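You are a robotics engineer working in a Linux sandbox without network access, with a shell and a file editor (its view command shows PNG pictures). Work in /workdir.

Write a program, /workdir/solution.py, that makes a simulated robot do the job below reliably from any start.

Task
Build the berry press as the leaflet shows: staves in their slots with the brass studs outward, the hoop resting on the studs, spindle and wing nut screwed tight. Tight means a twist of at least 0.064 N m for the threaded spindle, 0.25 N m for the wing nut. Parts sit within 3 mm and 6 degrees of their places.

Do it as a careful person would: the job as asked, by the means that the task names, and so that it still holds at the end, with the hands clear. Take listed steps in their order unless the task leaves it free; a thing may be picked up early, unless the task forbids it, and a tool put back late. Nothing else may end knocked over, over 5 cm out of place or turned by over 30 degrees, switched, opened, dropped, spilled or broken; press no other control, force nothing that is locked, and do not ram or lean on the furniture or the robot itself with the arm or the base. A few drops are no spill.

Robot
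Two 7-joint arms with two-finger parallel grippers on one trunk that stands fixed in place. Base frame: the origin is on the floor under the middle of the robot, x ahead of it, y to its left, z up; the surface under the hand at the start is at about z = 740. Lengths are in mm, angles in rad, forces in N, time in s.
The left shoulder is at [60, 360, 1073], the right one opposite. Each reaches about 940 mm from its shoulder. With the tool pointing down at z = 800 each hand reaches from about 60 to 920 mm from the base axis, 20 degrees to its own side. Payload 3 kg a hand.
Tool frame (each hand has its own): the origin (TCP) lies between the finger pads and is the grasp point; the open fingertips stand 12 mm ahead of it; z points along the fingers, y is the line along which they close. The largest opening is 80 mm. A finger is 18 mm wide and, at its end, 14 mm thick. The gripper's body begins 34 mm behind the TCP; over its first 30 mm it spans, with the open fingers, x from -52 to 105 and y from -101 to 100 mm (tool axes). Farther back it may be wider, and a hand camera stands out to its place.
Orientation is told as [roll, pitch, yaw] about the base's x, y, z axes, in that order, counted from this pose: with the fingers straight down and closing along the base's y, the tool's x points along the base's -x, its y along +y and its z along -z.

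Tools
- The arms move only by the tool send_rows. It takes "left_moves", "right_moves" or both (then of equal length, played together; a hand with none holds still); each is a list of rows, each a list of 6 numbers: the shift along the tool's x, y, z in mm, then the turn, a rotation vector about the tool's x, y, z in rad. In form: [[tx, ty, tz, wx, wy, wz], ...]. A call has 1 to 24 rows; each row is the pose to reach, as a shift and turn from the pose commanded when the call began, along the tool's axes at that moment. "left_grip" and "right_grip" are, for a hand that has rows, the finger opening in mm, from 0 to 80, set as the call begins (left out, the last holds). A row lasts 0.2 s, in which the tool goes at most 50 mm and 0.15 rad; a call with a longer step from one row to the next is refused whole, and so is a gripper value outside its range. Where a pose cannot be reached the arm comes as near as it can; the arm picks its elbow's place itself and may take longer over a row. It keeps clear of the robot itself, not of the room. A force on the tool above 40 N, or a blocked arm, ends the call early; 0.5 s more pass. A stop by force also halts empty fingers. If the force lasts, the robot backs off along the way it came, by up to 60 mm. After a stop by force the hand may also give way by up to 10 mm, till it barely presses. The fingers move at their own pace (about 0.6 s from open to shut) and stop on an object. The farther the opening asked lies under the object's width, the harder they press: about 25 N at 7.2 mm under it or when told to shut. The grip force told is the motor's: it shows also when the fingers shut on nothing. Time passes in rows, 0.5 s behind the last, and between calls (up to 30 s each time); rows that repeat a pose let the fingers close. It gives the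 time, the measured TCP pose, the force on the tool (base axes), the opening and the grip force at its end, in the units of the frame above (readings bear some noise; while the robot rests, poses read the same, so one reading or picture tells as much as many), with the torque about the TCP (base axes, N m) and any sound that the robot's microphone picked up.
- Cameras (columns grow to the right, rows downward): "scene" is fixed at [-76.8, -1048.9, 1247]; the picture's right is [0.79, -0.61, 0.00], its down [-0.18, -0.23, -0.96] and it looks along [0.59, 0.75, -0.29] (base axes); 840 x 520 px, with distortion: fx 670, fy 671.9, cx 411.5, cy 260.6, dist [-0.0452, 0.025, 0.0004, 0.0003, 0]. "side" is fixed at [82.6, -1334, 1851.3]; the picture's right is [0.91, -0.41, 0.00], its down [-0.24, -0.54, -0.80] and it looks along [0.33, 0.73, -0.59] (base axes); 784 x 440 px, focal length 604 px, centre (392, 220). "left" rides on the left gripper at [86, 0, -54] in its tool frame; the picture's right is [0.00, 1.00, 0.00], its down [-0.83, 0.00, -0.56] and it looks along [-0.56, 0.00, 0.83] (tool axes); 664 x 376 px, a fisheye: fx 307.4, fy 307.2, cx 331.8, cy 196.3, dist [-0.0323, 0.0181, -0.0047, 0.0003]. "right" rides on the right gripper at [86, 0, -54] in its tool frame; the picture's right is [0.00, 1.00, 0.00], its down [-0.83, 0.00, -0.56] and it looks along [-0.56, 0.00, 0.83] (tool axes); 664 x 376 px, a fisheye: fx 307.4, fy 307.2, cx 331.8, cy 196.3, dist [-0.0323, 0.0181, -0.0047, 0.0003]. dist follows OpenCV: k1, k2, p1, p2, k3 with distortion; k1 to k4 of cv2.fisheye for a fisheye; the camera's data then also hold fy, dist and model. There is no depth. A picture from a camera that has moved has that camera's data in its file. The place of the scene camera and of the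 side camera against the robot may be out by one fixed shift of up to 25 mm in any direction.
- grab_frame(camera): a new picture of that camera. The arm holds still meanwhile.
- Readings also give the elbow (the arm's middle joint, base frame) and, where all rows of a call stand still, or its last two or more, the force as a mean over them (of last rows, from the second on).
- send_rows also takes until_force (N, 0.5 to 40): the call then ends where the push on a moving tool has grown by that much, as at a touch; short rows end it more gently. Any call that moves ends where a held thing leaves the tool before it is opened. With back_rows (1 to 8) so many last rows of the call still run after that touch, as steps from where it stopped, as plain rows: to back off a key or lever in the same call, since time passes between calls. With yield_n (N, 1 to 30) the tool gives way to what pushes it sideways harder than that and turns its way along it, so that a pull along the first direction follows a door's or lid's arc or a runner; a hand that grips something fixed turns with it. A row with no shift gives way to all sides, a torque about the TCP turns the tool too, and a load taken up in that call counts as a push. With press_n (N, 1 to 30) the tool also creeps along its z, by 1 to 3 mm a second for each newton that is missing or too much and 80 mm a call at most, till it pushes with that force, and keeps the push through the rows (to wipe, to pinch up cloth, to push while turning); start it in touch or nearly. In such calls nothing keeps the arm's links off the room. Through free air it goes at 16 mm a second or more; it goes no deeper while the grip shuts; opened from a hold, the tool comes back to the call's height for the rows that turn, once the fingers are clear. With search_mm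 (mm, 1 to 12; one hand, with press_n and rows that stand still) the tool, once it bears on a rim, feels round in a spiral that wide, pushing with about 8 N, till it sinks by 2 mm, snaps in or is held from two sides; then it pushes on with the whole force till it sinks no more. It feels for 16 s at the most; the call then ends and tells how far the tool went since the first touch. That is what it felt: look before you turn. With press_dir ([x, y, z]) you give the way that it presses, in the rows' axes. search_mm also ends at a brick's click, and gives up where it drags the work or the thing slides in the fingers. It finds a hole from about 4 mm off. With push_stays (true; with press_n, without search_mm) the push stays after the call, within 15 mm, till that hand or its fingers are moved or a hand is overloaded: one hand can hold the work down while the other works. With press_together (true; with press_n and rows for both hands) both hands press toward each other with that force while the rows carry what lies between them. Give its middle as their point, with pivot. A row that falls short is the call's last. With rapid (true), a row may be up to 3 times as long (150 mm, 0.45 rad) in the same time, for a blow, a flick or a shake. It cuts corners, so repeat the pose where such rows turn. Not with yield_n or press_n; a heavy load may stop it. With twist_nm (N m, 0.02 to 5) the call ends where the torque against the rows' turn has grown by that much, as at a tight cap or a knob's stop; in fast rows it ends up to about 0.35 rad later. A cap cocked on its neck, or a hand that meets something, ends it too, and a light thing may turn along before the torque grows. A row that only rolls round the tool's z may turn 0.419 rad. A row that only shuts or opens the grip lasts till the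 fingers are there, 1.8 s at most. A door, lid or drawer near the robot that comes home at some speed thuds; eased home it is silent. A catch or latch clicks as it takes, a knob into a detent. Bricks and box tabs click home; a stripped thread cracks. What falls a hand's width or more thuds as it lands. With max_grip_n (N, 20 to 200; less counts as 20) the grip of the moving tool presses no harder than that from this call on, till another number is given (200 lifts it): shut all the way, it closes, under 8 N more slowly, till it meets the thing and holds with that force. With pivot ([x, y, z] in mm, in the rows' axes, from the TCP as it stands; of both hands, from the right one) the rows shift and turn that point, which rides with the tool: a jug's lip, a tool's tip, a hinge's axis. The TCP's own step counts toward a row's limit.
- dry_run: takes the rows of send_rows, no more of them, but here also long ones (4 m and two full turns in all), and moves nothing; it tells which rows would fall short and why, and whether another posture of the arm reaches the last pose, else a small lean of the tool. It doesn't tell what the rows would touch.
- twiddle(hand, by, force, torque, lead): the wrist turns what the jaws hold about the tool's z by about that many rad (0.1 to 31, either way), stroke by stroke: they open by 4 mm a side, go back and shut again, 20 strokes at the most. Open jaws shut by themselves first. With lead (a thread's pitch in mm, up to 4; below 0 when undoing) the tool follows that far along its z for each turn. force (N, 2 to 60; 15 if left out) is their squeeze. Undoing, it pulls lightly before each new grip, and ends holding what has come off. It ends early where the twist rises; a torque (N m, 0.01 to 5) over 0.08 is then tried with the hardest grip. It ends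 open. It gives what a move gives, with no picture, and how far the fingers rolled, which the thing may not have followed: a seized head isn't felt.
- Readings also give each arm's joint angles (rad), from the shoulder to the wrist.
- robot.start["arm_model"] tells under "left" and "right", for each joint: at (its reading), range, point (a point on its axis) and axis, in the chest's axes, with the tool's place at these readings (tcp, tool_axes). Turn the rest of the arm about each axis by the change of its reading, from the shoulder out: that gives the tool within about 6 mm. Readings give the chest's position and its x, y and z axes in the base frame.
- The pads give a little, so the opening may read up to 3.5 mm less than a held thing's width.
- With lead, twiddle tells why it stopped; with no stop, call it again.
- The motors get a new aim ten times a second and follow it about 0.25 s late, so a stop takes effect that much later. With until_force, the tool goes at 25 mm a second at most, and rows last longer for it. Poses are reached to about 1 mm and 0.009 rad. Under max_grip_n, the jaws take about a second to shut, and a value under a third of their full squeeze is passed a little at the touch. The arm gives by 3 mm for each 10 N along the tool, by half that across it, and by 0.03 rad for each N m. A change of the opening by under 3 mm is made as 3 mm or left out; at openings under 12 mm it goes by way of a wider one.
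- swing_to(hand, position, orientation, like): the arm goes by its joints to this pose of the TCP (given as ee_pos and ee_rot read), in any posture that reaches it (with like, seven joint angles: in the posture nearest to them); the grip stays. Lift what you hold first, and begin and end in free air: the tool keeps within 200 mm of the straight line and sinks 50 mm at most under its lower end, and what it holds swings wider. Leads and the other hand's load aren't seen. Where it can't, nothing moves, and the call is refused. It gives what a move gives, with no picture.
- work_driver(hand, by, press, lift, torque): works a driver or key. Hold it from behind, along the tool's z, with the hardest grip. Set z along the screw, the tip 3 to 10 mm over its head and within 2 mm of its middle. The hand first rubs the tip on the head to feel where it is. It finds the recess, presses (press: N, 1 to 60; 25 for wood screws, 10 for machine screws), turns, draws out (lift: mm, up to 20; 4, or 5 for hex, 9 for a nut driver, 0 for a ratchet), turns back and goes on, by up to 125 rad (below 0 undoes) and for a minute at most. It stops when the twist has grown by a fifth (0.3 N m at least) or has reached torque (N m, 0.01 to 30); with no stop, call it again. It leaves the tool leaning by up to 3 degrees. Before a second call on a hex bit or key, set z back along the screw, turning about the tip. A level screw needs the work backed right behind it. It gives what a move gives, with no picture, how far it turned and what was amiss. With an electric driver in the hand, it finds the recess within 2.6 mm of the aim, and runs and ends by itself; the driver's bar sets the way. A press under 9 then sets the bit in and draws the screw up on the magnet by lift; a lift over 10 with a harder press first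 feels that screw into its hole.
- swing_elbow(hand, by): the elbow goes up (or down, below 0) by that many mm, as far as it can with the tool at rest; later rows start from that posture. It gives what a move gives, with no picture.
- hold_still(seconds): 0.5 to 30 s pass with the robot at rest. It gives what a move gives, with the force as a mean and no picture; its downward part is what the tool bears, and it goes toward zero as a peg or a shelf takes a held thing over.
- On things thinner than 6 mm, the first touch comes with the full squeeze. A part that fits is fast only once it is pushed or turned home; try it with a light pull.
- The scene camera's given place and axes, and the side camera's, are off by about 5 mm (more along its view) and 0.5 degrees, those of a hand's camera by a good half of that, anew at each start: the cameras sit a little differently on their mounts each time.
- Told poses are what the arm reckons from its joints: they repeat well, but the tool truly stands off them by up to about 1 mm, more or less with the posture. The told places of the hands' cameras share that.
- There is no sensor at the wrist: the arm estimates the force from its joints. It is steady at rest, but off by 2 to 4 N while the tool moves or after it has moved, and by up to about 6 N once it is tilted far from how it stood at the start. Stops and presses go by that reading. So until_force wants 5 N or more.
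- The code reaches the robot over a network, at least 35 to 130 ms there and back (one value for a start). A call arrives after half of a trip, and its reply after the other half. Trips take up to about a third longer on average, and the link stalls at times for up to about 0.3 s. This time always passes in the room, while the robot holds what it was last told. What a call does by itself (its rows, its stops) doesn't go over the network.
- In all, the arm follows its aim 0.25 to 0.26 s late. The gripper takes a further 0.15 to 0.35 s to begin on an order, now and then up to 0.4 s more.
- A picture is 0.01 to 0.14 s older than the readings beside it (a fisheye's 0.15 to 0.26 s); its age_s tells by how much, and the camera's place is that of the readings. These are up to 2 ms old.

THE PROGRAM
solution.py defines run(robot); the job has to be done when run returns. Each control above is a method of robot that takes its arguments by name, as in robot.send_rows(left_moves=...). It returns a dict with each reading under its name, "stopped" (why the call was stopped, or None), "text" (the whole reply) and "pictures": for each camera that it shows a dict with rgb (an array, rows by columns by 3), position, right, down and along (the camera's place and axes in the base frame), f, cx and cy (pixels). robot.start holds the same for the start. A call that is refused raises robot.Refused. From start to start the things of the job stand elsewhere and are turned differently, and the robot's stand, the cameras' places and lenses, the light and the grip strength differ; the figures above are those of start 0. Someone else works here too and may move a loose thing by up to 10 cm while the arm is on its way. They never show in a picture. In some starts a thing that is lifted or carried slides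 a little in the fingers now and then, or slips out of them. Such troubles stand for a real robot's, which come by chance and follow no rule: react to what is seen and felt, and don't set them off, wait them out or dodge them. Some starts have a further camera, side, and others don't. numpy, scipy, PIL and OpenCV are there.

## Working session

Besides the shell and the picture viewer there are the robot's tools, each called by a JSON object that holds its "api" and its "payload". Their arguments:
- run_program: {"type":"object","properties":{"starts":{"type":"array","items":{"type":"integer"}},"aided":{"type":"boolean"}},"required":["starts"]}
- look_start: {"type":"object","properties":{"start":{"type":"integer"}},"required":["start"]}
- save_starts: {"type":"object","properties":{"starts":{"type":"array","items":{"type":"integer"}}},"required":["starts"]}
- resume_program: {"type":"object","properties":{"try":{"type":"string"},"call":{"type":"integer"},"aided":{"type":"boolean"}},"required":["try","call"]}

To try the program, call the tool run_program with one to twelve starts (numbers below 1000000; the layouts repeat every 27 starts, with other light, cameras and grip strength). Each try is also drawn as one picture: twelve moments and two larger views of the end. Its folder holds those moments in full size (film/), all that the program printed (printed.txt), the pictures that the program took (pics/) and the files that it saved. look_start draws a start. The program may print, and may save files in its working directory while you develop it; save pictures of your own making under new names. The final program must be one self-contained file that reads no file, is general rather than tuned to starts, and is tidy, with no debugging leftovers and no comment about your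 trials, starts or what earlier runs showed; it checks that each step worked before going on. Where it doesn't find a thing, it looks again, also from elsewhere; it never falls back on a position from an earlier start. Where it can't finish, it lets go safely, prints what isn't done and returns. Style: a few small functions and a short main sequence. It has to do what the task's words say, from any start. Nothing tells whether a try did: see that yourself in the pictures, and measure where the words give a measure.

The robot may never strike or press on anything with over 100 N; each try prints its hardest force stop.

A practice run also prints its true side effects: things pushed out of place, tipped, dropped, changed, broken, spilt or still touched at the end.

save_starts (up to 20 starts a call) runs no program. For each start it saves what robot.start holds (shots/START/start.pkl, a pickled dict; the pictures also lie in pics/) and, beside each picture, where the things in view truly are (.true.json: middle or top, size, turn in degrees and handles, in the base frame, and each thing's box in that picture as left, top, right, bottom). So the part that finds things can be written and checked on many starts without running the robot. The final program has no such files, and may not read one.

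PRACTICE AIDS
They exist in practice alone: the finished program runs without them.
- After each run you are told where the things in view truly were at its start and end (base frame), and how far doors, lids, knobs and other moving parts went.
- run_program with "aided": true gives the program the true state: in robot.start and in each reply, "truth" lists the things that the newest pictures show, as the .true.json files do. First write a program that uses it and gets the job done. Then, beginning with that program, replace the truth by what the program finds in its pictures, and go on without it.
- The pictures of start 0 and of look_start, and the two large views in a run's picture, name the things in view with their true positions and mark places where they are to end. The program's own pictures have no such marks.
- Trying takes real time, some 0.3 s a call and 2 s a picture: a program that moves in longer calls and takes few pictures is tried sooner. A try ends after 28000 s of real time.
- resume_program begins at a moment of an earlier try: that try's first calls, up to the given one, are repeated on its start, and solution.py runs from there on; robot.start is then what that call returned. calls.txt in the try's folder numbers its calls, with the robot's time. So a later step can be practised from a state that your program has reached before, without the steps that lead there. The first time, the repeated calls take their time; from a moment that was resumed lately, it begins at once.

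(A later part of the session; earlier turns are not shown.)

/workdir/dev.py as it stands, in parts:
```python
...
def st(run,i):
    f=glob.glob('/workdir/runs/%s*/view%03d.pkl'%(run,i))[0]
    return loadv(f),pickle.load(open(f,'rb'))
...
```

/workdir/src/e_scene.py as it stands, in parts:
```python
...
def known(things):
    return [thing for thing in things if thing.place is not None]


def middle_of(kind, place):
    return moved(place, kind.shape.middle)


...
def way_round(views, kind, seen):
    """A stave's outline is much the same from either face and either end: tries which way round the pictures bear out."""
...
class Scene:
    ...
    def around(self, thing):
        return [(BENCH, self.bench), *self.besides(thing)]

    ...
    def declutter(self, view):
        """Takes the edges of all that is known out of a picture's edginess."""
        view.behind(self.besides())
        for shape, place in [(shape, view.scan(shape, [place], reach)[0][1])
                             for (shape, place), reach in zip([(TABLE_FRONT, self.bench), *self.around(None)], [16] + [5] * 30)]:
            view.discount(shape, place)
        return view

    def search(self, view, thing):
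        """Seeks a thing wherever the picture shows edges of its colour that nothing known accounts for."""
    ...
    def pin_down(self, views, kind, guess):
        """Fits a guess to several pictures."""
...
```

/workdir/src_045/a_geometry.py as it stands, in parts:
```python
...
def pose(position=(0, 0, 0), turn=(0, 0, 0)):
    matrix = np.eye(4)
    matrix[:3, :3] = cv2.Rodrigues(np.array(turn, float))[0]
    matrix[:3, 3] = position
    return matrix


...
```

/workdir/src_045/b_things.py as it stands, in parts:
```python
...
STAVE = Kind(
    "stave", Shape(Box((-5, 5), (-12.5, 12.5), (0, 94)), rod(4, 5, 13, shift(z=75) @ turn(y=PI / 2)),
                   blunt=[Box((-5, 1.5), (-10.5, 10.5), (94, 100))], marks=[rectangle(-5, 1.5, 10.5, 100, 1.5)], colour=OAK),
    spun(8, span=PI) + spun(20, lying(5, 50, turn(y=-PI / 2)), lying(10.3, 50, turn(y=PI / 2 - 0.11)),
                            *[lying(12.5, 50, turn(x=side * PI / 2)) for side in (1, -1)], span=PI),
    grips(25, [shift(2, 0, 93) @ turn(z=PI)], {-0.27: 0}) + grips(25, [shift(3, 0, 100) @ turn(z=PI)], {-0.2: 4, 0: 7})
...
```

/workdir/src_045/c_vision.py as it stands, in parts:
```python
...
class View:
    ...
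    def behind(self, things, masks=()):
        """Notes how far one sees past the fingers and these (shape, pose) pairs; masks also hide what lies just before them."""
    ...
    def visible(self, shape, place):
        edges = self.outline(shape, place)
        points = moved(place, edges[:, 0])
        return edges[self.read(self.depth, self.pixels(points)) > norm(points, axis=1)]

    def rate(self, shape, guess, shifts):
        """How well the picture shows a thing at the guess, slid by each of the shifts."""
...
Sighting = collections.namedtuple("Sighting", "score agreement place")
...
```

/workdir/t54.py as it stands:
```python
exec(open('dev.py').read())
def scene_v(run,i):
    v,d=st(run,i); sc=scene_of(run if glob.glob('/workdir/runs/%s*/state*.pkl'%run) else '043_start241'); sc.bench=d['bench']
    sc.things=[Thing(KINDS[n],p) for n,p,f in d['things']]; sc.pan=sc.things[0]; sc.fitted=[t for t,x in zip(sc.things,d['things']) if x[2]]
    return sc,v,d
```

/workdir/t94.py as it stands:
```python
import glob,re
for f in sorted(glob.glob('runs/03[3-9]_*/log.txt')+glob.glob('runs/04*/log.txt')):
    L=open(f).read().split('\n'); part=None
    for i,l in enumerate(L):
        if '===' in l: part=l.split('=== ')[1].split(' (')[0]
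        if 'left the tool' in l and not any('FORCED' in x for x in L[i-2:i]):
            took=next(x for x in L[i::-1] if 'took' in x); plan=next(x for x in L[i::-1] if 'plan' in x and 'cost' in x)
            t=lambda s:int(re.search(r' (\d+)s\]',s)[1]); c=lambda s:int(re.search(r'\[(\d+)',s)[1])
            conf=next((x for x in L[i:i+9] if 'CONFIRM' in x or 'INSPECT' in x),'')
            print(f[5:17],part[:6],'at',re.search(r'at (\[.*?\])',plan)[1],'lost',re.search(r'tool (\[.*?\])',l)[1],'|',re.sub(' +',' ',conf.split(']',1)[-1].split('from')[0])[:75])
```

```bash
cd /workdir && sed -i "s/part=None/part='?'/" t94.py && python3 t94.py | sed 's/\. / /g' | cut -c1-170 | grep -n "" | grep "stave"; python3 t94.py | awk '{print $2}' | sort | uniq -c; ls -d runs/03[3-9]_* runs/04* | wc -l
```

```text
5:035_start135 stave at [609 311 749.] lost [604.4, 312.5, 1003.8] | 
9:035_start151 stave at [622 160 751.] lost [616.7, 161.3, 973.0] | 
13:039_start223 stave at [694 110 750.] lost [688.9, 112.0, 963.5] |  CONFIRM v31 stave True 0.56 0.74 [687 112 801.] axis [0 0 1.] 
14:039_start223 stave at [696 266 750.] lost [690.3, 268.7, 1003.4] |  CONFIRM v64 stave True 0.60 0.73 [717 268 802.] axis [ 0.61 -0.01 0.79] 
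15:040_start218 stave at [619 261 756.] lost [613.3, 228.3, 963.1] |  CONFIRM v80 stave True 0.63 0.74 [665 275 773.] axis [ 0.92 0.39 -0.01] 
20:040_start236 stave at [678 354 751.] lost [673.5, 355.1, 970.9] |  CONFIRM v92 stave True 0.62 0.77 [760 300 758.] axis [ 0.79 -0.6 0.11] 
22:043_start223 stave at [694 110 749.] lost [689.5, 111.7, 1038.6] |  CONFIRM v29 stave True 0.56 0.75 [678 112 799.] axis [-0.2 -0 0.98] 
29:044_start252 stave at [679 262 750.] lost [602.6, 30.8, 1038.1] |  INSPECT v57 False 0.77/0.26
30:044_start252 stave at [721 145 752.] lost [723.6, 145.5, 983.5] |  CONFIRM v141 stave True 0.65 0.73 [722 84 764.] axis [-0.04 -1 -0 ] 
32:044_start256 stave at [680 418 749.] lost [675.7, 419.1, 1036.8] |  CONFIRM v29 stave True 0.62 0.76 [674 435 801.] axis [-0.01 0.4 0.92] 
33:044_start257 stave at [679 259 749.] lost [605.9, 48.6, 1038.2] |  CONFIRM v55 stave False 0.41 0.37 [546 128 749.] axis [ 0.06 0.95 -0.32]
36:044_start260 stave at [709 279 749.] lost [706.2, 279.6, 1038.4] |  CONFIRM v54 stave True 0.33 0.73 [688 280 777.] axis [ 0.74 -0.03 -0.68]
37:045_start218 stave at [720 357 751.] lost [696.1, 131.1, 1045.3] |  CONFIRM v116 stave True 0.62 0.74 [760 98 750.] axis [-1 -0.05 0 ] 
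39:045_start252 stave at [721 143 750.] lost [668.8, 79.4, 1045.5] |  CONFIRM v118 stave True 0.61 0.73 [590 110 766.] axis [-0.92 -0.23 -0.32
41:045_start257 stave at [620 312 750.] lost [601.1, 74.8, 1044.6] |  CONFIRM v87 stave True 0.61 0.75 [655 157 771.] axis [0.89 0.47 0 ] 
42:045_start257 stave at [ 663 -341  755.] lost [665.8, -343.7, 879.6] |  CONFIRM v94 stave True 0.60 0.73 [ 688 -413 768.] axis [ 0.28 -0.95 0.12
43:045_start261 stave at [675 207 750.] lost [671.6, 208.6, 989.9] |  CONFIRM v75 stave True 0.63 0.78 [750 173 751.] axis [-0.48 0.88 -0.01] 
44:047_start262 stave at [610 404 750.] lost [606.0, 403.7, 981.4] |  CONFIRM v69 stave True 0.51 0.77 [604 404 801.] axis [0.01 0 1 ] 
45:047_start262 stave at [610 352 751.] lost [606.2, 353.0, 980.8] |  CONFIRM v80 stave True 0.49 0.75 [605 339 802.] axis [ 0 -0.31 0.95] 
46:047_start262 stave at [611 301 750.] lost [606.8, 300.5, 980.7] |  CONFIRM v92 stave False 0.51 0.45 [548 374 764.] axis [ 0.14 0.81 -0.57]
48:047_start268 stave at [618 265 750.] lost [613.1, 266.5, 978.9] |  CONFIRM v76 stave True 0.50 0.65 [603 266 800.] axis [-0.2 0 0.98] 
51:047_start275 stave at [612 157 748.] lost [624.2, 112.9, 1041.7] |  CONFIRM v69 stave True 0.55 0.80 [599 71 762.] axis [0.76 0.49 0.42] 
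      2 ?
      2 hoop
      2 pressu
      5 spacer
      6 spindl
      3 spring
     22 stave
      6 strain
      3 wing
123
```

```bash
cd /workdir && mkdir -p /tmp/cands && cat > t95.py <<'EOF'
# caches all candidates of every logged stave confirm
from t54 import *
import re
L=[]
for f in sorted(glob.glob('runs/04*/log.txt')):
    for l in open(f):
        if m:=re.search(r'CONFIRM v(\d+) (stave) (True|False) ([\d.]+) ([\d.]+) \[(.*?)\] axis \[(.*?)\] from \[(.*?)\]',l):
            L.append((f.split('/')[1],int(m[1]),m[2],m[3],m[4],m[5],np.array(m[6].split(),float),np.array(m[8].split(),float)))
L.sort(key=lambda e:-int(e[0][:3]))
print(len(L),flush=True)
for run,i,name,ok,s,a,p,frm in L[int(sys.argv[1])::2]:
  try:
    sc,v,d=scene_v(run,i); th=[t for t in sc.things if t.kind.name==name and t.place is None][0]; kind=STAVE
    prev=[t.place for t in known(scene_v(run,i-1)[0].things) if t.kind.name==name and norm(middle_of(t.kind,t.place)-frm)<6]
    place=prev[0] if prev else pose(frm-th.kind.shape.middle)
    views=[sc.declutter(st(run,j)[0]) for j in (i,i+1,i+2)]; raw=[st(run,j)[0].behind(sc.around(th)) for j in (i,i+1,i+2)]
    C=[]; t0=time.time()
    for stage,guessing in enumerate((sc.nearby,sc.fallen)):
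        for g in guessing(views,th,place):
            s0=sc.pin_down(views,kind,g); C.append([stage,tuple(s0),None])
    for c in sorted(C,key=lambda c:-c[1][0]*c[1][1])[:10]: c[2]=tuple(way_round(views,kind,Sighting(*c[1])))
    for c in C:
        pl=(c[2] or c[1])[2]; c.append([np.mean([w.rate(kind.shape,pl,np.zeros((1,3))) for w in vs]) for vs in (views,raw)]); c.append(sum(len(w.visible(kind.shape,inv(w.camera)@pl)) for w in views))
    pickle.dump((run,i,ok,s,a,p,frm,C),open(f'/tmp/cands/{run}_{i:03d}.pkl','wb')); print(run,i,'%.0f'%(time.time()-t0),flush=True)
  except Exception as e: print(run,i,'ERR',repr(e)[:80],flush=True)
EOF
(OMP_NUM_THREADS=1 nohup python3 t95.py 0 > /tmp/c0.txt 2>&1 &); (OMP_NUM_THREADS=1 nohup python3 t95.py 1 > /tmp/c1.txt 2>&1 &); sleep 240; cat /tmp/c0.txt /tmp/c1.txt
```

```text
250
047_start262 69 108
047_start262 92 105
250
047_start262 80 106
047_start262 101 95
```

```bash
cd /workdir; ps aux | grep t95 | head; ls /tmp/cands | wc -l; tail -3 /tmp/c0.txt /tmp/c1.txt; wc -l src/*.py; cat build.sh
```

```text
agent    14958  0.0  0.0   4320  2668 ?        S    22:35   0:00 grep t95
6
  167 src/a_geometry.py
  143 src/b_things.py
  191 src/c_vision.py
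  114 src/d_hand.py
  351 src/e_scene.py
  153 src/f_plan.py
  343 src/g_work.py
 1462 total
#!/bin/bash
# build.sh [final] : joins src/*.py (+ hooks.py and extra files) into solution.py
cd /workdir
if [ "$1" = final ]; then cat src/*.py > solution.py; else cat src/*.py hooks.py "$@" > solution.py; fi
python3 -c "import solution" && wc -l solution.pytail: option used in invalid context -- 3
```

```bash
cd /workdir; cat src/e_scene.py
```

```text
# ---------------------------------------------------------------- where things are

LOOSE = (3, 3, 2, 0.08, 0.08, 0.1)
LEVEL = (2, 2, 0.7, 0, 0, 0.05)
LEAST = {STAVE.name: (0.28, 0.56), SPINDLE.name: (0.3, 0.48), SPRING.name: (0.33, 0.3), HOOP.name: (0.53, 0.3)}  # score, agreement
SURVEY = (-100, -265), (70, -265), (-90, 265), (70, 265), (-130, -430), (100, -430), (-130, -60), (120, -90), (-110, 430), (100, 90)


class Stuck(Exception):
    pass


class Thing:
    """The place is None while it is not known; the misses are tool poses at which gripping it failed."""

    def __init__(self, kind, place=None):
        self.kind, self.place, self.misses = kind, place, []


def known(things):
    return [thing for thing in things if thing.place is not None]


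def middle_of(kind, place):
    return moved(place, kind.shape.middle)


def wobbles(kind, place, tip=0.2):
    """A pose, and the same turned and tipped a little about the thing's middle."""
    middle = middle_of(kind, place)
    tips = [STILL] + [about(middle, (tip * np.cos(a), tip * np.sin(a), 0)) for a in around(8) if tip]
    turns = (0, -0.06, 0.06, -0.12, 0.12) if len(kind.rests) > 1 else (0,)
    return [tipped @ about(middle, (0, 0, angle)) @ place for tipped in tips for angle in turns]


def leanings(place):
    """Poses of a stave that keeps its foot where it was, but leans."""
    return [place @ pose((0, 0, 4), (x, y, 0)) for x in np.arange(-1, 1.01, 0.08) for y in (-0.45, -0.22, 0, 0.22, 0.45)]


def merit(seen):
    return seen.score * seen.agreement


def convinces(kind, seen):
    """Thin things show only some of their edges; coils and threads show as stripes rather than as an outline."""
    return seen.agreement > 0.5 or kind is not PAN and merit(seen) > 0.19 or kind in (SPRING, SPINDLE) and seen.score > 0.36


def unrolled(kind, place):
    """A round thing that lies on its side, told with its y level."""
    if kind not in (SPRING, SPINDLE, SPACER) or abs(place[2, 2]) > 0.95:
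        return place
    return place @ turn(z=np.arctan2(-place[2, 1], -place[2, 0]))


def way_round(views, kind, seen):
    """A stave's outline is much the same from either face and either end: tries which way round the pictures bear out."""
    if kind is not STAVE:
        return seen
    fits = [refine(views, kind.shape, seen.place @ twin, LOOSE) for twin in spun(2, STILL, flip(94), flip(100))]
    evidence = [(agreement - 0.35) * sum(len(view.visible(kind.shape, inv(view.camera) @ place)) for view in views) for agreement, place in fits]
    best = np.argmax([evidence[0] + 5, *evidence[1:]])
    return Sighting(seen.score, *fits[best]) if best else seen


def along_spout(views, place, before=None):
    """Turns the pan's pose by whole slots till its x points along the grey spout. Where that hardly shows, it points as before."""
    spout = SPOUT.at[:3, 3] + np.outer(range(6, 26), SPOUT.at[:3, 2])
    grey = lambda view, place: view.at(view.likeness(GREY), moved(place, spout)).mean()
    shows = lambda place: sum(grey(view, place) - max(grey(view, place @ shift(y=side)) for side in (14, -14)) for view in views)
    unturned = lambda place: before is not None and not differ(before, place, np.inf, PI / 10)
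    return max((place @ twist for twist in spun(10)), key=lambda place: shows(place) + 0.45 * unturned(place))


def triangulate(views, view, kind, guess):
    """Of the poses that look much like the guess in one picture, those that suit all pictures best."""
    middle, along = middle_of(kind, guess), guess[:3, 2 if abs(guess[2, 2]) < 0.7 else 0]
    ray = unit(middle - view.camera[:3, 3])
    across = unit(np.cross(ray, along))
    shifts = np.array(list(itertools.product(range(-99, 31, 3), range(-24, 25, 8), (-1.5, 0, 1.5)))) @ [ray, np.cross(across, ray), across]
    tilts, rolls = {STAVE.name: (8, 5), SPINDLE.name: (7, 0), SPRING.name: (0, 0)}.get(kind.name, (4, 2))
    found = []
    for tilt, twist, roll in itertools.product(range(-tilts, tilts + 1), (-1, 0, 1), range(-rolls, rolls + 1)):
        place = about(middle, 0.05 * twist * ray) @ about(middle, 0.14 * tilt * across) @ about(middle, 0.29 * roll * along) @ guess
        scores = sum(view.rate(kind.shape, place, shifts) for view in views)
        found.append((scores.max(), pose(shifts[scores.argmax()]) @ place))
    return [place for _, place in sorted(found, key=lambda pair: -pair[0])[:3]]


class Scene:
    def __init__(self, robot):
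        self.hands = Hand(robot, "left"), Hand(robot, "right")
        self.bench, self.pan = None, Thing(PAN)
        self.things, self.fitted = [self.pan], []

    def add(self, kind, place=None):
        self.things.append(Thing(kind, place))
        return self.things[-1]

    def besides(self, *left_out):
        return [(thing.kind.shape, thing.place) for thing in known(self.things) if thing not in left_out]

    def around(self, thing):
        return [(BENCH, self.bench), *self.besides(thing)]

    def in_press(self, kind, place):
        return norm(middle_of(kind, place)[:2] - self.pan.place[:2, 3]) < 95

    def floors(self, points, margin=0):
        """The height of the table or the bench under points, which are given in the bench's axes."""
        return np.max([z * (BENCH.distance(points * (1, 1, 0) + (0, 0, z - 4)) < -margin) for z in (19.3, 10)], 0)

    def grounded(self, view, kind, place):
        """Slides a guess along the line of sight till it rests on what lies under it."""
        ray = middle_of(kind, place) - view.camera[:3, 3]
        for _ in range(2):
            points = moved(inv(self.bench) @ place, kind.shape.points[::3])
            place = pose(ray * (self.floors(points, 3) - points[:, 2]).max() / min(ray[2], -1)) @ place
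        return place

    def flat(self, kind, place):
        """The nearest pose in which a thing rests flat on the table or the bench."""
        up = place[:3, :3] @ max((rest[2, :3] for rest in kind.rests), key=lambda up: up @ place[2, :3])
        axis = np.cross(up, [0, 0, 1])
        place = about(middle_of(kind, place), unit(axis) * np.arctan2(norm(axis), up[2])) @ place
        points = moved(inv(self.bench) @ place, kind.shape.points)
        return shift(z=np.percentile(self.floors(points), 70) - points[:, 2].min()) @ place

    def sunk(self, kind, place):
        return self.bench[2, 3] - moved(place, kind.shape.points)[:, 2].min()

    def likelier(self, kind, level, tipped):
        """A thing lies flat unless it clearly shows tipped."""
        return tipped if tipped.agreement > level.agreement + 0.08 and self.sunk(kind, tipped.place) < 6 else level

    def locate(self, view, kind, guess, reach):
        """Finds a loose thing near a guess in one picture."""
        flat, places = self.flat(kind, guess), wobbles(kind, guess)
        if differ(guess, flat, 20, 0.5):
            return view.settle(kind.shape, [guess], 5, LOOSE)
        level = view.settle(kind.shape, wobbles(kind, flat, 0), reach, LEVEL)
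        if kind is SPRING:
            return level
        tipped = view.settle(kind.shape, [guess] + [self.grounded(view, kind, place) for place in places], reach, LOOSE)
        return self.likelier(kind, level, tipped)

    def declutter(self, view):
        """Takes the edges of all that is known out of a picture's edginess."""
        view.behind(self.besides())
        for shape, place in [(shape, view.scan(shape, [place], reach)[0][1])
                             for (shape, place), reach in zip([(TABLE_FRONT, self.bench), *self.around(None)], [16] + [5] * 30)]:
            view.discount(shape, place)
        return view

    def search(self, view, thing):
        """Seeks a thing wherever the picture shows edges of its colour that nothing known accounts for."""
        kind = thing.kind
        view.behind([], [(OFF_TABLE, self.bench), *self.besides(thing)])
        strange = view.edginess.max(0) * (view.depth == view.field.max()) * cv2.dilate(view.likeness(kind.shape.colour), np.ones((5, 5)))
        likely = cv2.dilate(cv2.blur(strange, (25, 25)), np.ones((60, 60))) * (view.field > 0)
        spots = [self.bench @ shift(x, y, 10) for x in range(TABLE_EDGE + 10, 200, 64) for y in range(-512, 513, 64)]
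        spots = [(view.at(likely, spot[:3, 3]), spot) for spot in spots if norm((spot - view.camera)[:3, 3]) < 480]
        spots = [spot for chance, spot in sorted(spots, key=lambda pair: -pair[0])[:2000 // len(kind.rests)] if chance > 0.1]
        guesses = view.scan(kind.shape, [spot @ rest for spot in spots for rest in kind.rests], 32)[:5]
        found = [self.locate(view, kind, self.grounded(view, kind, guess), 7) for _, guess in guesses]
        return max(found, key=merit, default=Sighting(0, 0, None))

    def note(self, thing, place):
        for fitted in self.fitted if thing is self.pan else ():
            fitted.place = place @ inv(thing.place) @ fitted.place
        thing.place = unrolled(thing.kind, place)

    def follow(self, view, thing):
        """Corrects a thing's pose from a picture. Tells whether it still is about where it was."""
        kind = thing.kind
        view.behind(self.around(thing))
        if kind not in (PAN, SPINDLE, STAVE) or abs(thing.place[2, 2]) < 0.2:
            seen = self.locate(view, kind, thing.place, 12)
        elif thing.place[2, 2] > 0.998:
            seen = view.settle(kind.shape, [thing.place], 12, LEVEL)
        else:
            seen = view.settle(kind.shape, [thing.place], 5, LOOSE)
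        if convinces(kind, seen):
            self.note(thing, seen.place)
        return convinces(kind, seen)

    def sees_pan(self, view):
        return len(view.behind(self.around(self.pan)).visible(PAN.shape, inv(view.camera) @ self.pan.place)) > 115

    def route(self, hand, start, target, load):
        """Poses that lead up, across and down, over everything on the way."""
        points = np.vstack([gripper(80).points, moved(load.hold, load.thing.kind.shape.points)]) if load else gripper(80).points
        way = [start] + hand.path(start, target)
        hang = max(-(points @ row[2, :3]).min() for row in way)
        tops = [moved(place, shape.points)[:, 2].max() for shape, place in self.besides(load and load.thing)
                if min(norm((row - place)[:2, 3]) for row in way) < 190]
        height = max(tops + [self.bench[2, 3] + 90]) + 15 + hang
        return [at_height(tool, max(height, tool[2, 3])) for tool in (start, target)] + [target]

    def park(self, hand):
        if norm((hand.aim - hand.home)[:3, 3]) > 20:
            hand.move(*self.route(hand, hand.aim, hand.home, hand.load))

    def go(self, hand, target, grip=None):
        """Takes a hand to a pose, after the other one has made room. Tells why that was cut short, if it was."""
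        self.park(self.hands[hand is self.hands[0]])
        if not differ(hand.aim, target, 20, 0.15):
            return hand.move(target, grip=grip)
        up, *onward = self.route(hand, hand.aim, target, hand.load)
        return hand.move(up) or hand.move(*onward, grip=grip)

    def look_at(self, point, height=255):
        """Takes a picture of a point of the table with the hand that has it easier."""
        hand = min(self.hands, key=lambda hand: norm(point - hand.shoulder))
        way = (point - hand.shoulder)[:2]
        x, y = hand.shoulder[:2] + unit(way) * np.clip(norm(way) - 50, 400, 740)
        self.go(hand, shift(x, y, self.bench[2, 3] + height) @ turn(z=np.arctan2(way[1], way[0])) @ DOWN, grip=80)
        return hand.look()

    def nearby(self, views, thing, place):
        """Guesses for a thing that has shifted or tipped a little from a pose."""
        kind = thing.kind
        places = leanings(place) if kind is STAVE else wobbles(kind, place, 0.2 * (kind is not SPRING))
        return [place] + [guess for view in views for _, guess in view.behind(self.around(thing)).scan(kind.shape, places, 16)[:2]]

    def fallen(self, views, thing, place):
        """Guesses for a thing that has fallen over near a pose, maybe onto something."""
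        kind, (x, y, _) = thing.kind, middle_of(thing.kind, place)
        spots = [shift(x + dx, y + dy, self.bench[2, 3] + 22) for dx in (-60, 0, 60) for dy in (-60, 0, 60)]
        found = [(*view.behind([]).scan(kind.shape, [spot @ rest for rest in kind.rests], 30)[0], view) for view in views for spot in spots]
        views = [view.behind(self.around(thing)) for view in views]
        return [place for _, guess, view in sorted(found, key=lambda entry: -entry[0])[:6] for place in triangulate(views, view, kind, guess)]

    def pin_down(self, views, kind, guess):
        """Fits a guess to several pictures."""
        def fitted(start, spread):
            agreement, place = refine(views, kind.shape, start, spread)
            return Sighting(np.mean([view.rate(kind.shape, place, np.zeros((1, 3))) for view in views]), agreement, place)

        seen = fitted(guess, LEVEL if kind is SPRING else (4, 4, 4, 0.1, 0.1, 0.1))
        flat = self.flat(kind, seen.place)
        return seen if differ(seen.place, flat, 20, 0.5) else self.likelier(kind, fitted(flat, LEVEL), seen)

    def confirm(self, thing, place):
        """Looks at a place from three sides. Tells whether the thing is there or near by, and if so notes its pose."""
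        kind, middle, thing.place = thing.kind, middle_of(thing.kind, place), None
        height = np.clip(2 * (middle[2] - self.bench[2, 3]) + 100, 215, 300)
        views = [self.declutter(self.look_at(middle + (0, side, 0), height)) for side in (0, 70, -70)]
        (score, agreement), best = LEAST.get(kind.name, (0.42, 0.48)), 0
        for guessing in self.nearby, self.fallen:
            seen = way_round(views, kind, max((self.pin_down(views, kind, guess) for guess in guessing(views, thing, place)), key=merit))
            if seen.score > score and seen.agreement > agreement and merit(seen) > best and self.sunk(kind, seen.place) < 10:
                best = merit(seen)
                self.note(thing, seen.place)
            if best > 0.3:
                break
        return best > 0

    def find(self, things):
        """Looks at one part of the table after another till all the things are found."""
        doubts = []
        for x, y in SURVEY:
            missing = [thing for thing in things if thing.place is None]
            view = missing and self.declutter(self.look_at(moved(self.bench, np.array([x, y, 0]))))
            for thing in missing:
                score, agreement, place = self.search(view, thing)
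                if score > 0.52 and agreement > 0.53 and thing.kind not in (STAVE, SPINDLE):
                    self.note(thing, place)
                elif score > 0.33 and agreement > 0.35 and all(other is not thing or differ(place, doubt, 30, PI) for other, doubt in doubts):
                    doubts.append((thing, place))
                    self.confirm(thing, place)
        for thing in things:
            if thing.place is None:
                raise Stuck(f"the {thing.kind.name} is nowhere to be seen")

    def find_again(self, thing, *places):
        """For a thing that does not show where it should: tries the likely places. Failing that, it has no place for now."""
        if thing is self.pan:
            return self.find_pan(thing.place[:3, 3])
        any(self.confirm(thing, place) for place in places)

    def check_near(self, place):
        """Sees whether the loose things round a place have been knocked."""
        near = [thing for thing in known(self.things[1:]) if thing not in self.fitted and norm((thing.place - place)[:2, 3]) < 115]
        view = near and self.look_at(place[:3, 3])
        for thing in near:
            before = thing.place
            if not self.follow(view, thing) and not self.confirm(thing, before):
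                thing.place = before

    def measure_mount(self, hand):
        """Finds how a camera sits on its hand from where it sees the finger pads."""
        view = hand.look()
        shape = pads(hand.opening)
        guess = view.scan(shape, [view.tool @ shift(z=z) for z in range(-16, 17)], 16, axes=view.tool)[0][1]
        agreement, place = refine([view], shape, guess, (3, 3, 3, 0.005, 0.005, 0.005), view.camera)
        if agreement < 0.6:
            raise Stuck(f"the {hand.side} camera does not show the fingers")
        hand.mount = inv(place) @ view.camera
        view.camera = view.tool @ hand.mount
        return view

    def find_bench(self, hand):
        """Finds the two boards, and measures their colour as this hand's camera shows it."""
        for x, y in ((600, 280), (660, 150), (600, 400)):
            hand.move(at_height(hand.home, hand.aim[2, 3]), pose(hand.shoulder * (1, 0, 1) + (x, hand.sign * (360 - y), -50)) @ DOWN)
            view = hand.look().behind([])
            guesses = [shift(x, y, 740) @ turn(z=angle) for x in (680, 780) for y in range(-200, 201, 100)
                       for angle in np.arange(-0.15, 0.16, 0.03)]
            guess = view.scan(BENCH, guesses, 50)[0][1]
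            agreement, place = refine([view], BENCH, guess, (5, 5, 3, 0, 0, 0.03), windows=(8, 5, 3, 2, 1.5))
            if agreement > 0.5:
                self.bench = place
                shades = view.at(view.light, moved(place, BENCH.core))[view.at(view.depth, moved(place, BENCH.core)) > 1000]
                hand.tint = np.median(shades / shades[:, 1:2], 0)
                return
        raise Stuck("the boards are nowhere to be seen")

    def find_pan(self, point):
        """Finds the pan: first its middle, then its slots, then which way the spout points."""
        for offset in ((-60, 0, 0), (-60, 90, 0), (-60, -90, 0), (-170, 0, 0)):
            view = self.look_at(point + offset)
            if self.fitted and self.follow(view, self.pan):
                return
            guesses = [self.bench @ shift(x, y) for x in range(-170, 200, 60) for y in range(-180, 181, 60)]
            middle = view.behind(self.besides(self.pan, *self.fitted)).scan(PAN.shape, guesses, 30)[0][1]
            score, _, place = view.settle(PAN.shape, [middle @ twist for twist in spun(12, span=PI / 5)], 4, LEVEL)
            place = along_spout([view], place, self.pan.place)
            contents = [(thing.kind.shape, place @ inv(self.pan.place) @ thing.place) for thing in self.fitted]
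            agreement, place = refine([view.behind(self.besides(self.pan, *self.fitted) + contents)], PAN.shape, place, LEVEL)
            if agreement > 0.6 and score > (0.3 if self.fitted else 0.5):
                return self.note(self.pan, place)
        raise Stuck("the pan is nowhere to be seen")

    def calibrate(self, hand, own_pads):
        """Sets a camera's mount exactly: seen from three sides, the pan has to come out in one place."""
        views = []
        for yaw in (0.3, -0.9, -2.1):
            self.go(hand, pose(self.pan.place[:3, 3] + (0, 0, 190)) @ turn(z=hand.sign * yaw) @ shift(-45) @ DOWN, grip=80)
            views.append(hand.look())
            if not self.follow(views[-1], self.pan):
                return False
        camera = lambda x: inv(hand.mount @ pose(x[:3], x[3:6]))
        pan = lambda x: self.pan.place @ pose(x[6:9], x[9:])
        x, _ = fit([(own_pads, pads(80), camera)] + [(view, PAN.shape, lambda x, view=view: camera(x) @ inv(view.tool) @ pan(x)) for view in views],
                   (2, 2, 2, 0.005, 0.005, 0.005, 2, 2, 2, 0, 0, 0.02))
        hand.mount, self.pan.place = inv(camera(x)), along_spout(views, pan(x))
        return True
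```

```bash
cd /workdir; cat src/f_plan.py
```

```text
# ---------------------------------------------------------------- choosing grips

Plan = collections.namedtuple("Plan", "cost hand thing grip goal")
PLAY = 14
HOVER = shift(z=-50)


def floor_gap(scene, tool, opening):
    points = moved(inv(scene.bench) @ tool, gripper(opening).points)
    return min(BENCH.distance(points).min(), TABLE_AND_LEAFLET.distance(points).min())


def room(scene, hand, tool, opening, thing):
    """How far gripper and wrist stay from everything but that thing."""
    near = [(shape, place) for shape, place in scene.besides(thing) if norm((place - tool)[:3, 3]) < 380]
    wrist, _, _, housing = hand.posture(tool)
    arm_gaps = [min(shape.distance(moved(inv(place), np.array([wrist, housing]))) - (68, 52))
                for shape, place in near + [(TABLE_AND_LEAFLET, scene.bench)]]
    return min(gap(gripper(opening), tool, near), *arm_gaps)


def crowding(scene, hand, tool, opening, thing):
    """What it costs to have the hand there: zero if it is well clear, infinite if it would bump into something."""
    floor = floor_gap(scene, tool, opening)
    free = room(scene, hand, tool, opening, thing) if floor > -4 else 0
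    return np.inf if free < 0.8 else 4 * max(0, 1 - free / 14) ** 2 + 0.5 * max(0, 1 - floor) ** 2


def grasping(scene, hand, thing, grip):
    """What it costs to close in on a thing; infinite if the hand or the closing fingers would meet something else."""
    tool = thing.place @ grip.tool
    cost = crowding(scene, hand, tool, grip.width + PLAY, thing)
    if cost == np.inf:
        return cost
    return max(cost, crowding(scene, hand, tool, grip.width, thing)) + crowding(scene, hand, tool @ HOVER, grip.width + PLAY, thing)


def dragging(scene, hand, grip, goal):
    """What it costs to slide the pan to a goal; it runs straight only if it trails behind the hand."""
    start, pan = scene.pan.place @ grip.tool, scene.pan.place
    aside = norm(unit((start - pan)[:2, 3]) - unit((goal - pan)[:2, 3]))
    return 5 * aside + max(crowding(scene, hand, tool, grip.width + PLAY, scene.pan) for tool in hand.path(start, goal @ grip.tool, 25))


def best_plan(scene, things, goals):
    """The cheapest way to take one of the things to one of the goals, or None."""
    options = []
    for hand, thing in itertools.product(scene.hands, known(things) if goals else ()):
        for_press = scene.in_press(thing.kind, goals[0])
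        for number, grip in enumerate(thing.kind.grips):
            if for_press and grip.cost >= MAKESHIFT:
                continue
            tool = thing.place @ grip.tool
            cost = grip.cost + hand.strain(tool) + norm((hand.aim - tool)[:3, :3]) / 8 + 5 * sum(not differ(tool, miss, 8, 0.2) for miss in thing.misses)
            if cost < np.inf:
                options += [(cost + hand.strain(goal @ grip.tool), hand, thing, number, goal) for goal in goals]
    taking = functools.cache(lambda hand, thing, number: grasping(scene, hand, thing, thing.kind.grips[number]))
    best = Plan(np.inf, *[None] * 4)
    for cost, hand, thing, number, goal in sorted(options, key=lambda option: option[0]):
        grip = thing.kind.grips[number]
        if cost >= best.cost:
            break
        if cost + taking(hand, thing, number) < best.cost:
            corners = scene.route(hand, thing.place @ grip.tool, goal @ grip.tool, Load(thing, inv(grip.tool), grip.width, None))[:2]
            cost += taking(hand, thing, number) + sum(hand.strain(corner) for corner in corners) / 4
            if cost < best.cost:
                cost += dragging(scene, hand, grip, goal) if thing is scene.pan else crowding(scene, hand, goal @ grip.tool, grip.width + PLAY, thing)
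                best = min(best, Plan(cost, hand, thing, grip, goal), key=lambda plan: plan.cost)
    return best if best.hand else None


def stands_free(scene, thing, place):
    """Whether a thing would stand there safely, wholly on one surface and clear of everything else."""
    points = moved(inv(scene.bench) @ place, thing.kind.shape.points)
    floor = points[:, 2].min()
    under = BENCH.distance(points * (1, 1, 0) + (0, 0, 5))
    even = under.max() < -3 if floor > 5 else under.min() > 8
    return (even and floor < 15 and points[:, 2].max() < 130 and BENCH.distance(points + (0, 0, 9)).min() > 8
            and gap(thing.kind.shape, place, scene.besides(thing)) > 20)


def free_stands(scene, thing, attitude):
    """For one spot after another, the handiest first: the poses in which a thing could rest there, turned any way."""
    spots = [scene.bench @ shift(x, y) for x in range(-140, 121, 40) for y in range(-480, 481, 40)]
    reach = lambda spot: min(norm((spot[:3, 3] - hand.shoulder)[:2]) for hand in scene.hands)
    wood_on_wood = lambda spot: thing.kind is STAVE and scene.floors(moved(inv(scene.bench), spot[:3, 3])) == 0
    for spot in sorted(spots, key=lambda spot: norm((spot - thing.place)[:2, 3]) + 2 * max(0, reach(spot) - 640) + 100 * wood_on_wood(spot)):
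        yield [stand for twist in spun(12) if stands_free(scene, thing, stand := scene.flat(thing.kind, spot @ twist @ attitude))]


def stopovers(scene, thing, goals):
    """Poses at some free spot that a hand can take a thing to, and from which one can take it on to a goal, or else stand it up."""
    kind, as_it_lies = thing.kind, pose(-middle_of(thing.kind, thing.place)) @ thing.place
    if not any(hand.strain(thing.place @ grip.tool) < np.inf and grasping(scene, hand, thing, grip) < np.inf
               for hand in scene.hands for grip in kind.grips):
        return []
    for attitude, direct in ((STILL, True), (as_it_lies, True), (as_it_lies, False)):
        for stands in free_stands(scene, thing, attitude):
            if best_plan(scene, [thing], stands):
                onward = goals if direct else [scene.flat(kind, pose(middle_of(kind, stands[0])) @ twist) for twist in spun(12)]
                stands = [stand for stand in stands if best_plan(scene, [Thing(kind, stand)], onward)]
                if best_plan(scene, [thing], stands):
                    return stands
    return []


def slides(scene, thing):
    """Shifts along which a thing meets nothing new and after which a hand can grip it, the best first. A tipped thing may ride up its edge."""
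    kind, start, found = thing.kind, thing.place, []
    clearance = lambda place: min(BENCH.distance(moved(inv(scene.bench) @ place, kind.shape.points) + (0, 0, 3)).min(),
                                  gap(kind.shape, place, scene.besides(thing)))
    least, slope = min(clearance(start), 2) - 1, (scene.flat(kind, start) @ inv(start))[2, :2]
    for level in np.c_[np.cos(around(12)), np.sin(around(12))]:
        for distance in range(10, 131, 10):
            way = distance * np.r_[level, max(0, -slope @ level)]
            x, y, _ = moved(inv(scene.bench), middle_of(kind, start) + way)
            if clearance(pose(way) @ start) < least or not TABLE_EDGE + 50 < x < 230 or abs(y) > 520:
                break
            if distance in (30, 60, 90, 130):
                thing.place = scene.flat(kind, pose(way) @ start)
                plan = best_plan(scene, [thing], [thing.place])
                found += [(plan.cost + distance / 20, way)] if plan else []
    thing.place = start
    return [way for _, way in sorted(found, key=lambda pair: pair[0])]


def touches(scene, thing):
    """Pairs of a hand and a pose in which its shut fingertips can press on a thing, the best first."""
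    middle, options = middle_of(thing.kind, thing.place), []
    for hand, angle, lean in itertools.product(scene.hands, around(12), (0, 0.4, -0.4, 0.65, 0.8)):
        x, y, _ = middle - hand.shoulder
        tips = shift(z=4 + 9 * abs(lean)) @ turn(z=np.arctan2(y, x) + angle) @ turn(y=lean) @ DOWN @ shift(z=-11)
        options += [(hand.strain(pose(point) @ tips) + 2 * abs(lean) + norm((point - middle)[:2]) / 8, hand, pose(point) @ tips)
                    for point in moved(thing.place, thing.kind.shape.core[::2])]
    return [(hand, tool) for cost, hand, tool in sorted(options, key=lambda option: option[0])
            if cost < np.inf and all(crowding(scene, hand, at, 0, thing) < 3 for at in (tool, shift(z=40) @ tool))]


def work_place(scene):
    """Where the pan is best within reach of both hands and can be drawn to without touching anything; None if that gains little."""
    start, others = scene.pan.place, scene.besides(scene.pan)

    def stretch(spot):
        left, right = [norm((spot[:3, 3] - hand.shoulder)[:2]) for hand in scene.hands]
        return max(left + 50, right) + abs(moved(inv(scene.bench), spot[:3, 3])[1]) / 4

    spots = [scene.bench @ shift(x, y) for x in range(TABLE_EDGE + 85, 100, 12) for y in range(-36, 37, 12)]
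    for spot in sorted([spot for spot in spots if stretch(spot) < stretch(start) - 30], key=stretch):
        way = (spot - start)[:3, 3] * (1, 1, 0)
        if all(gap(PAN.shape, pose(way * share) @ start, others) > margin for share, margin in ((1, 18), (0.8, 12), (0.6, 10), (0.4, 6), (0.2, 3))):
            return pose(way) @ start
```

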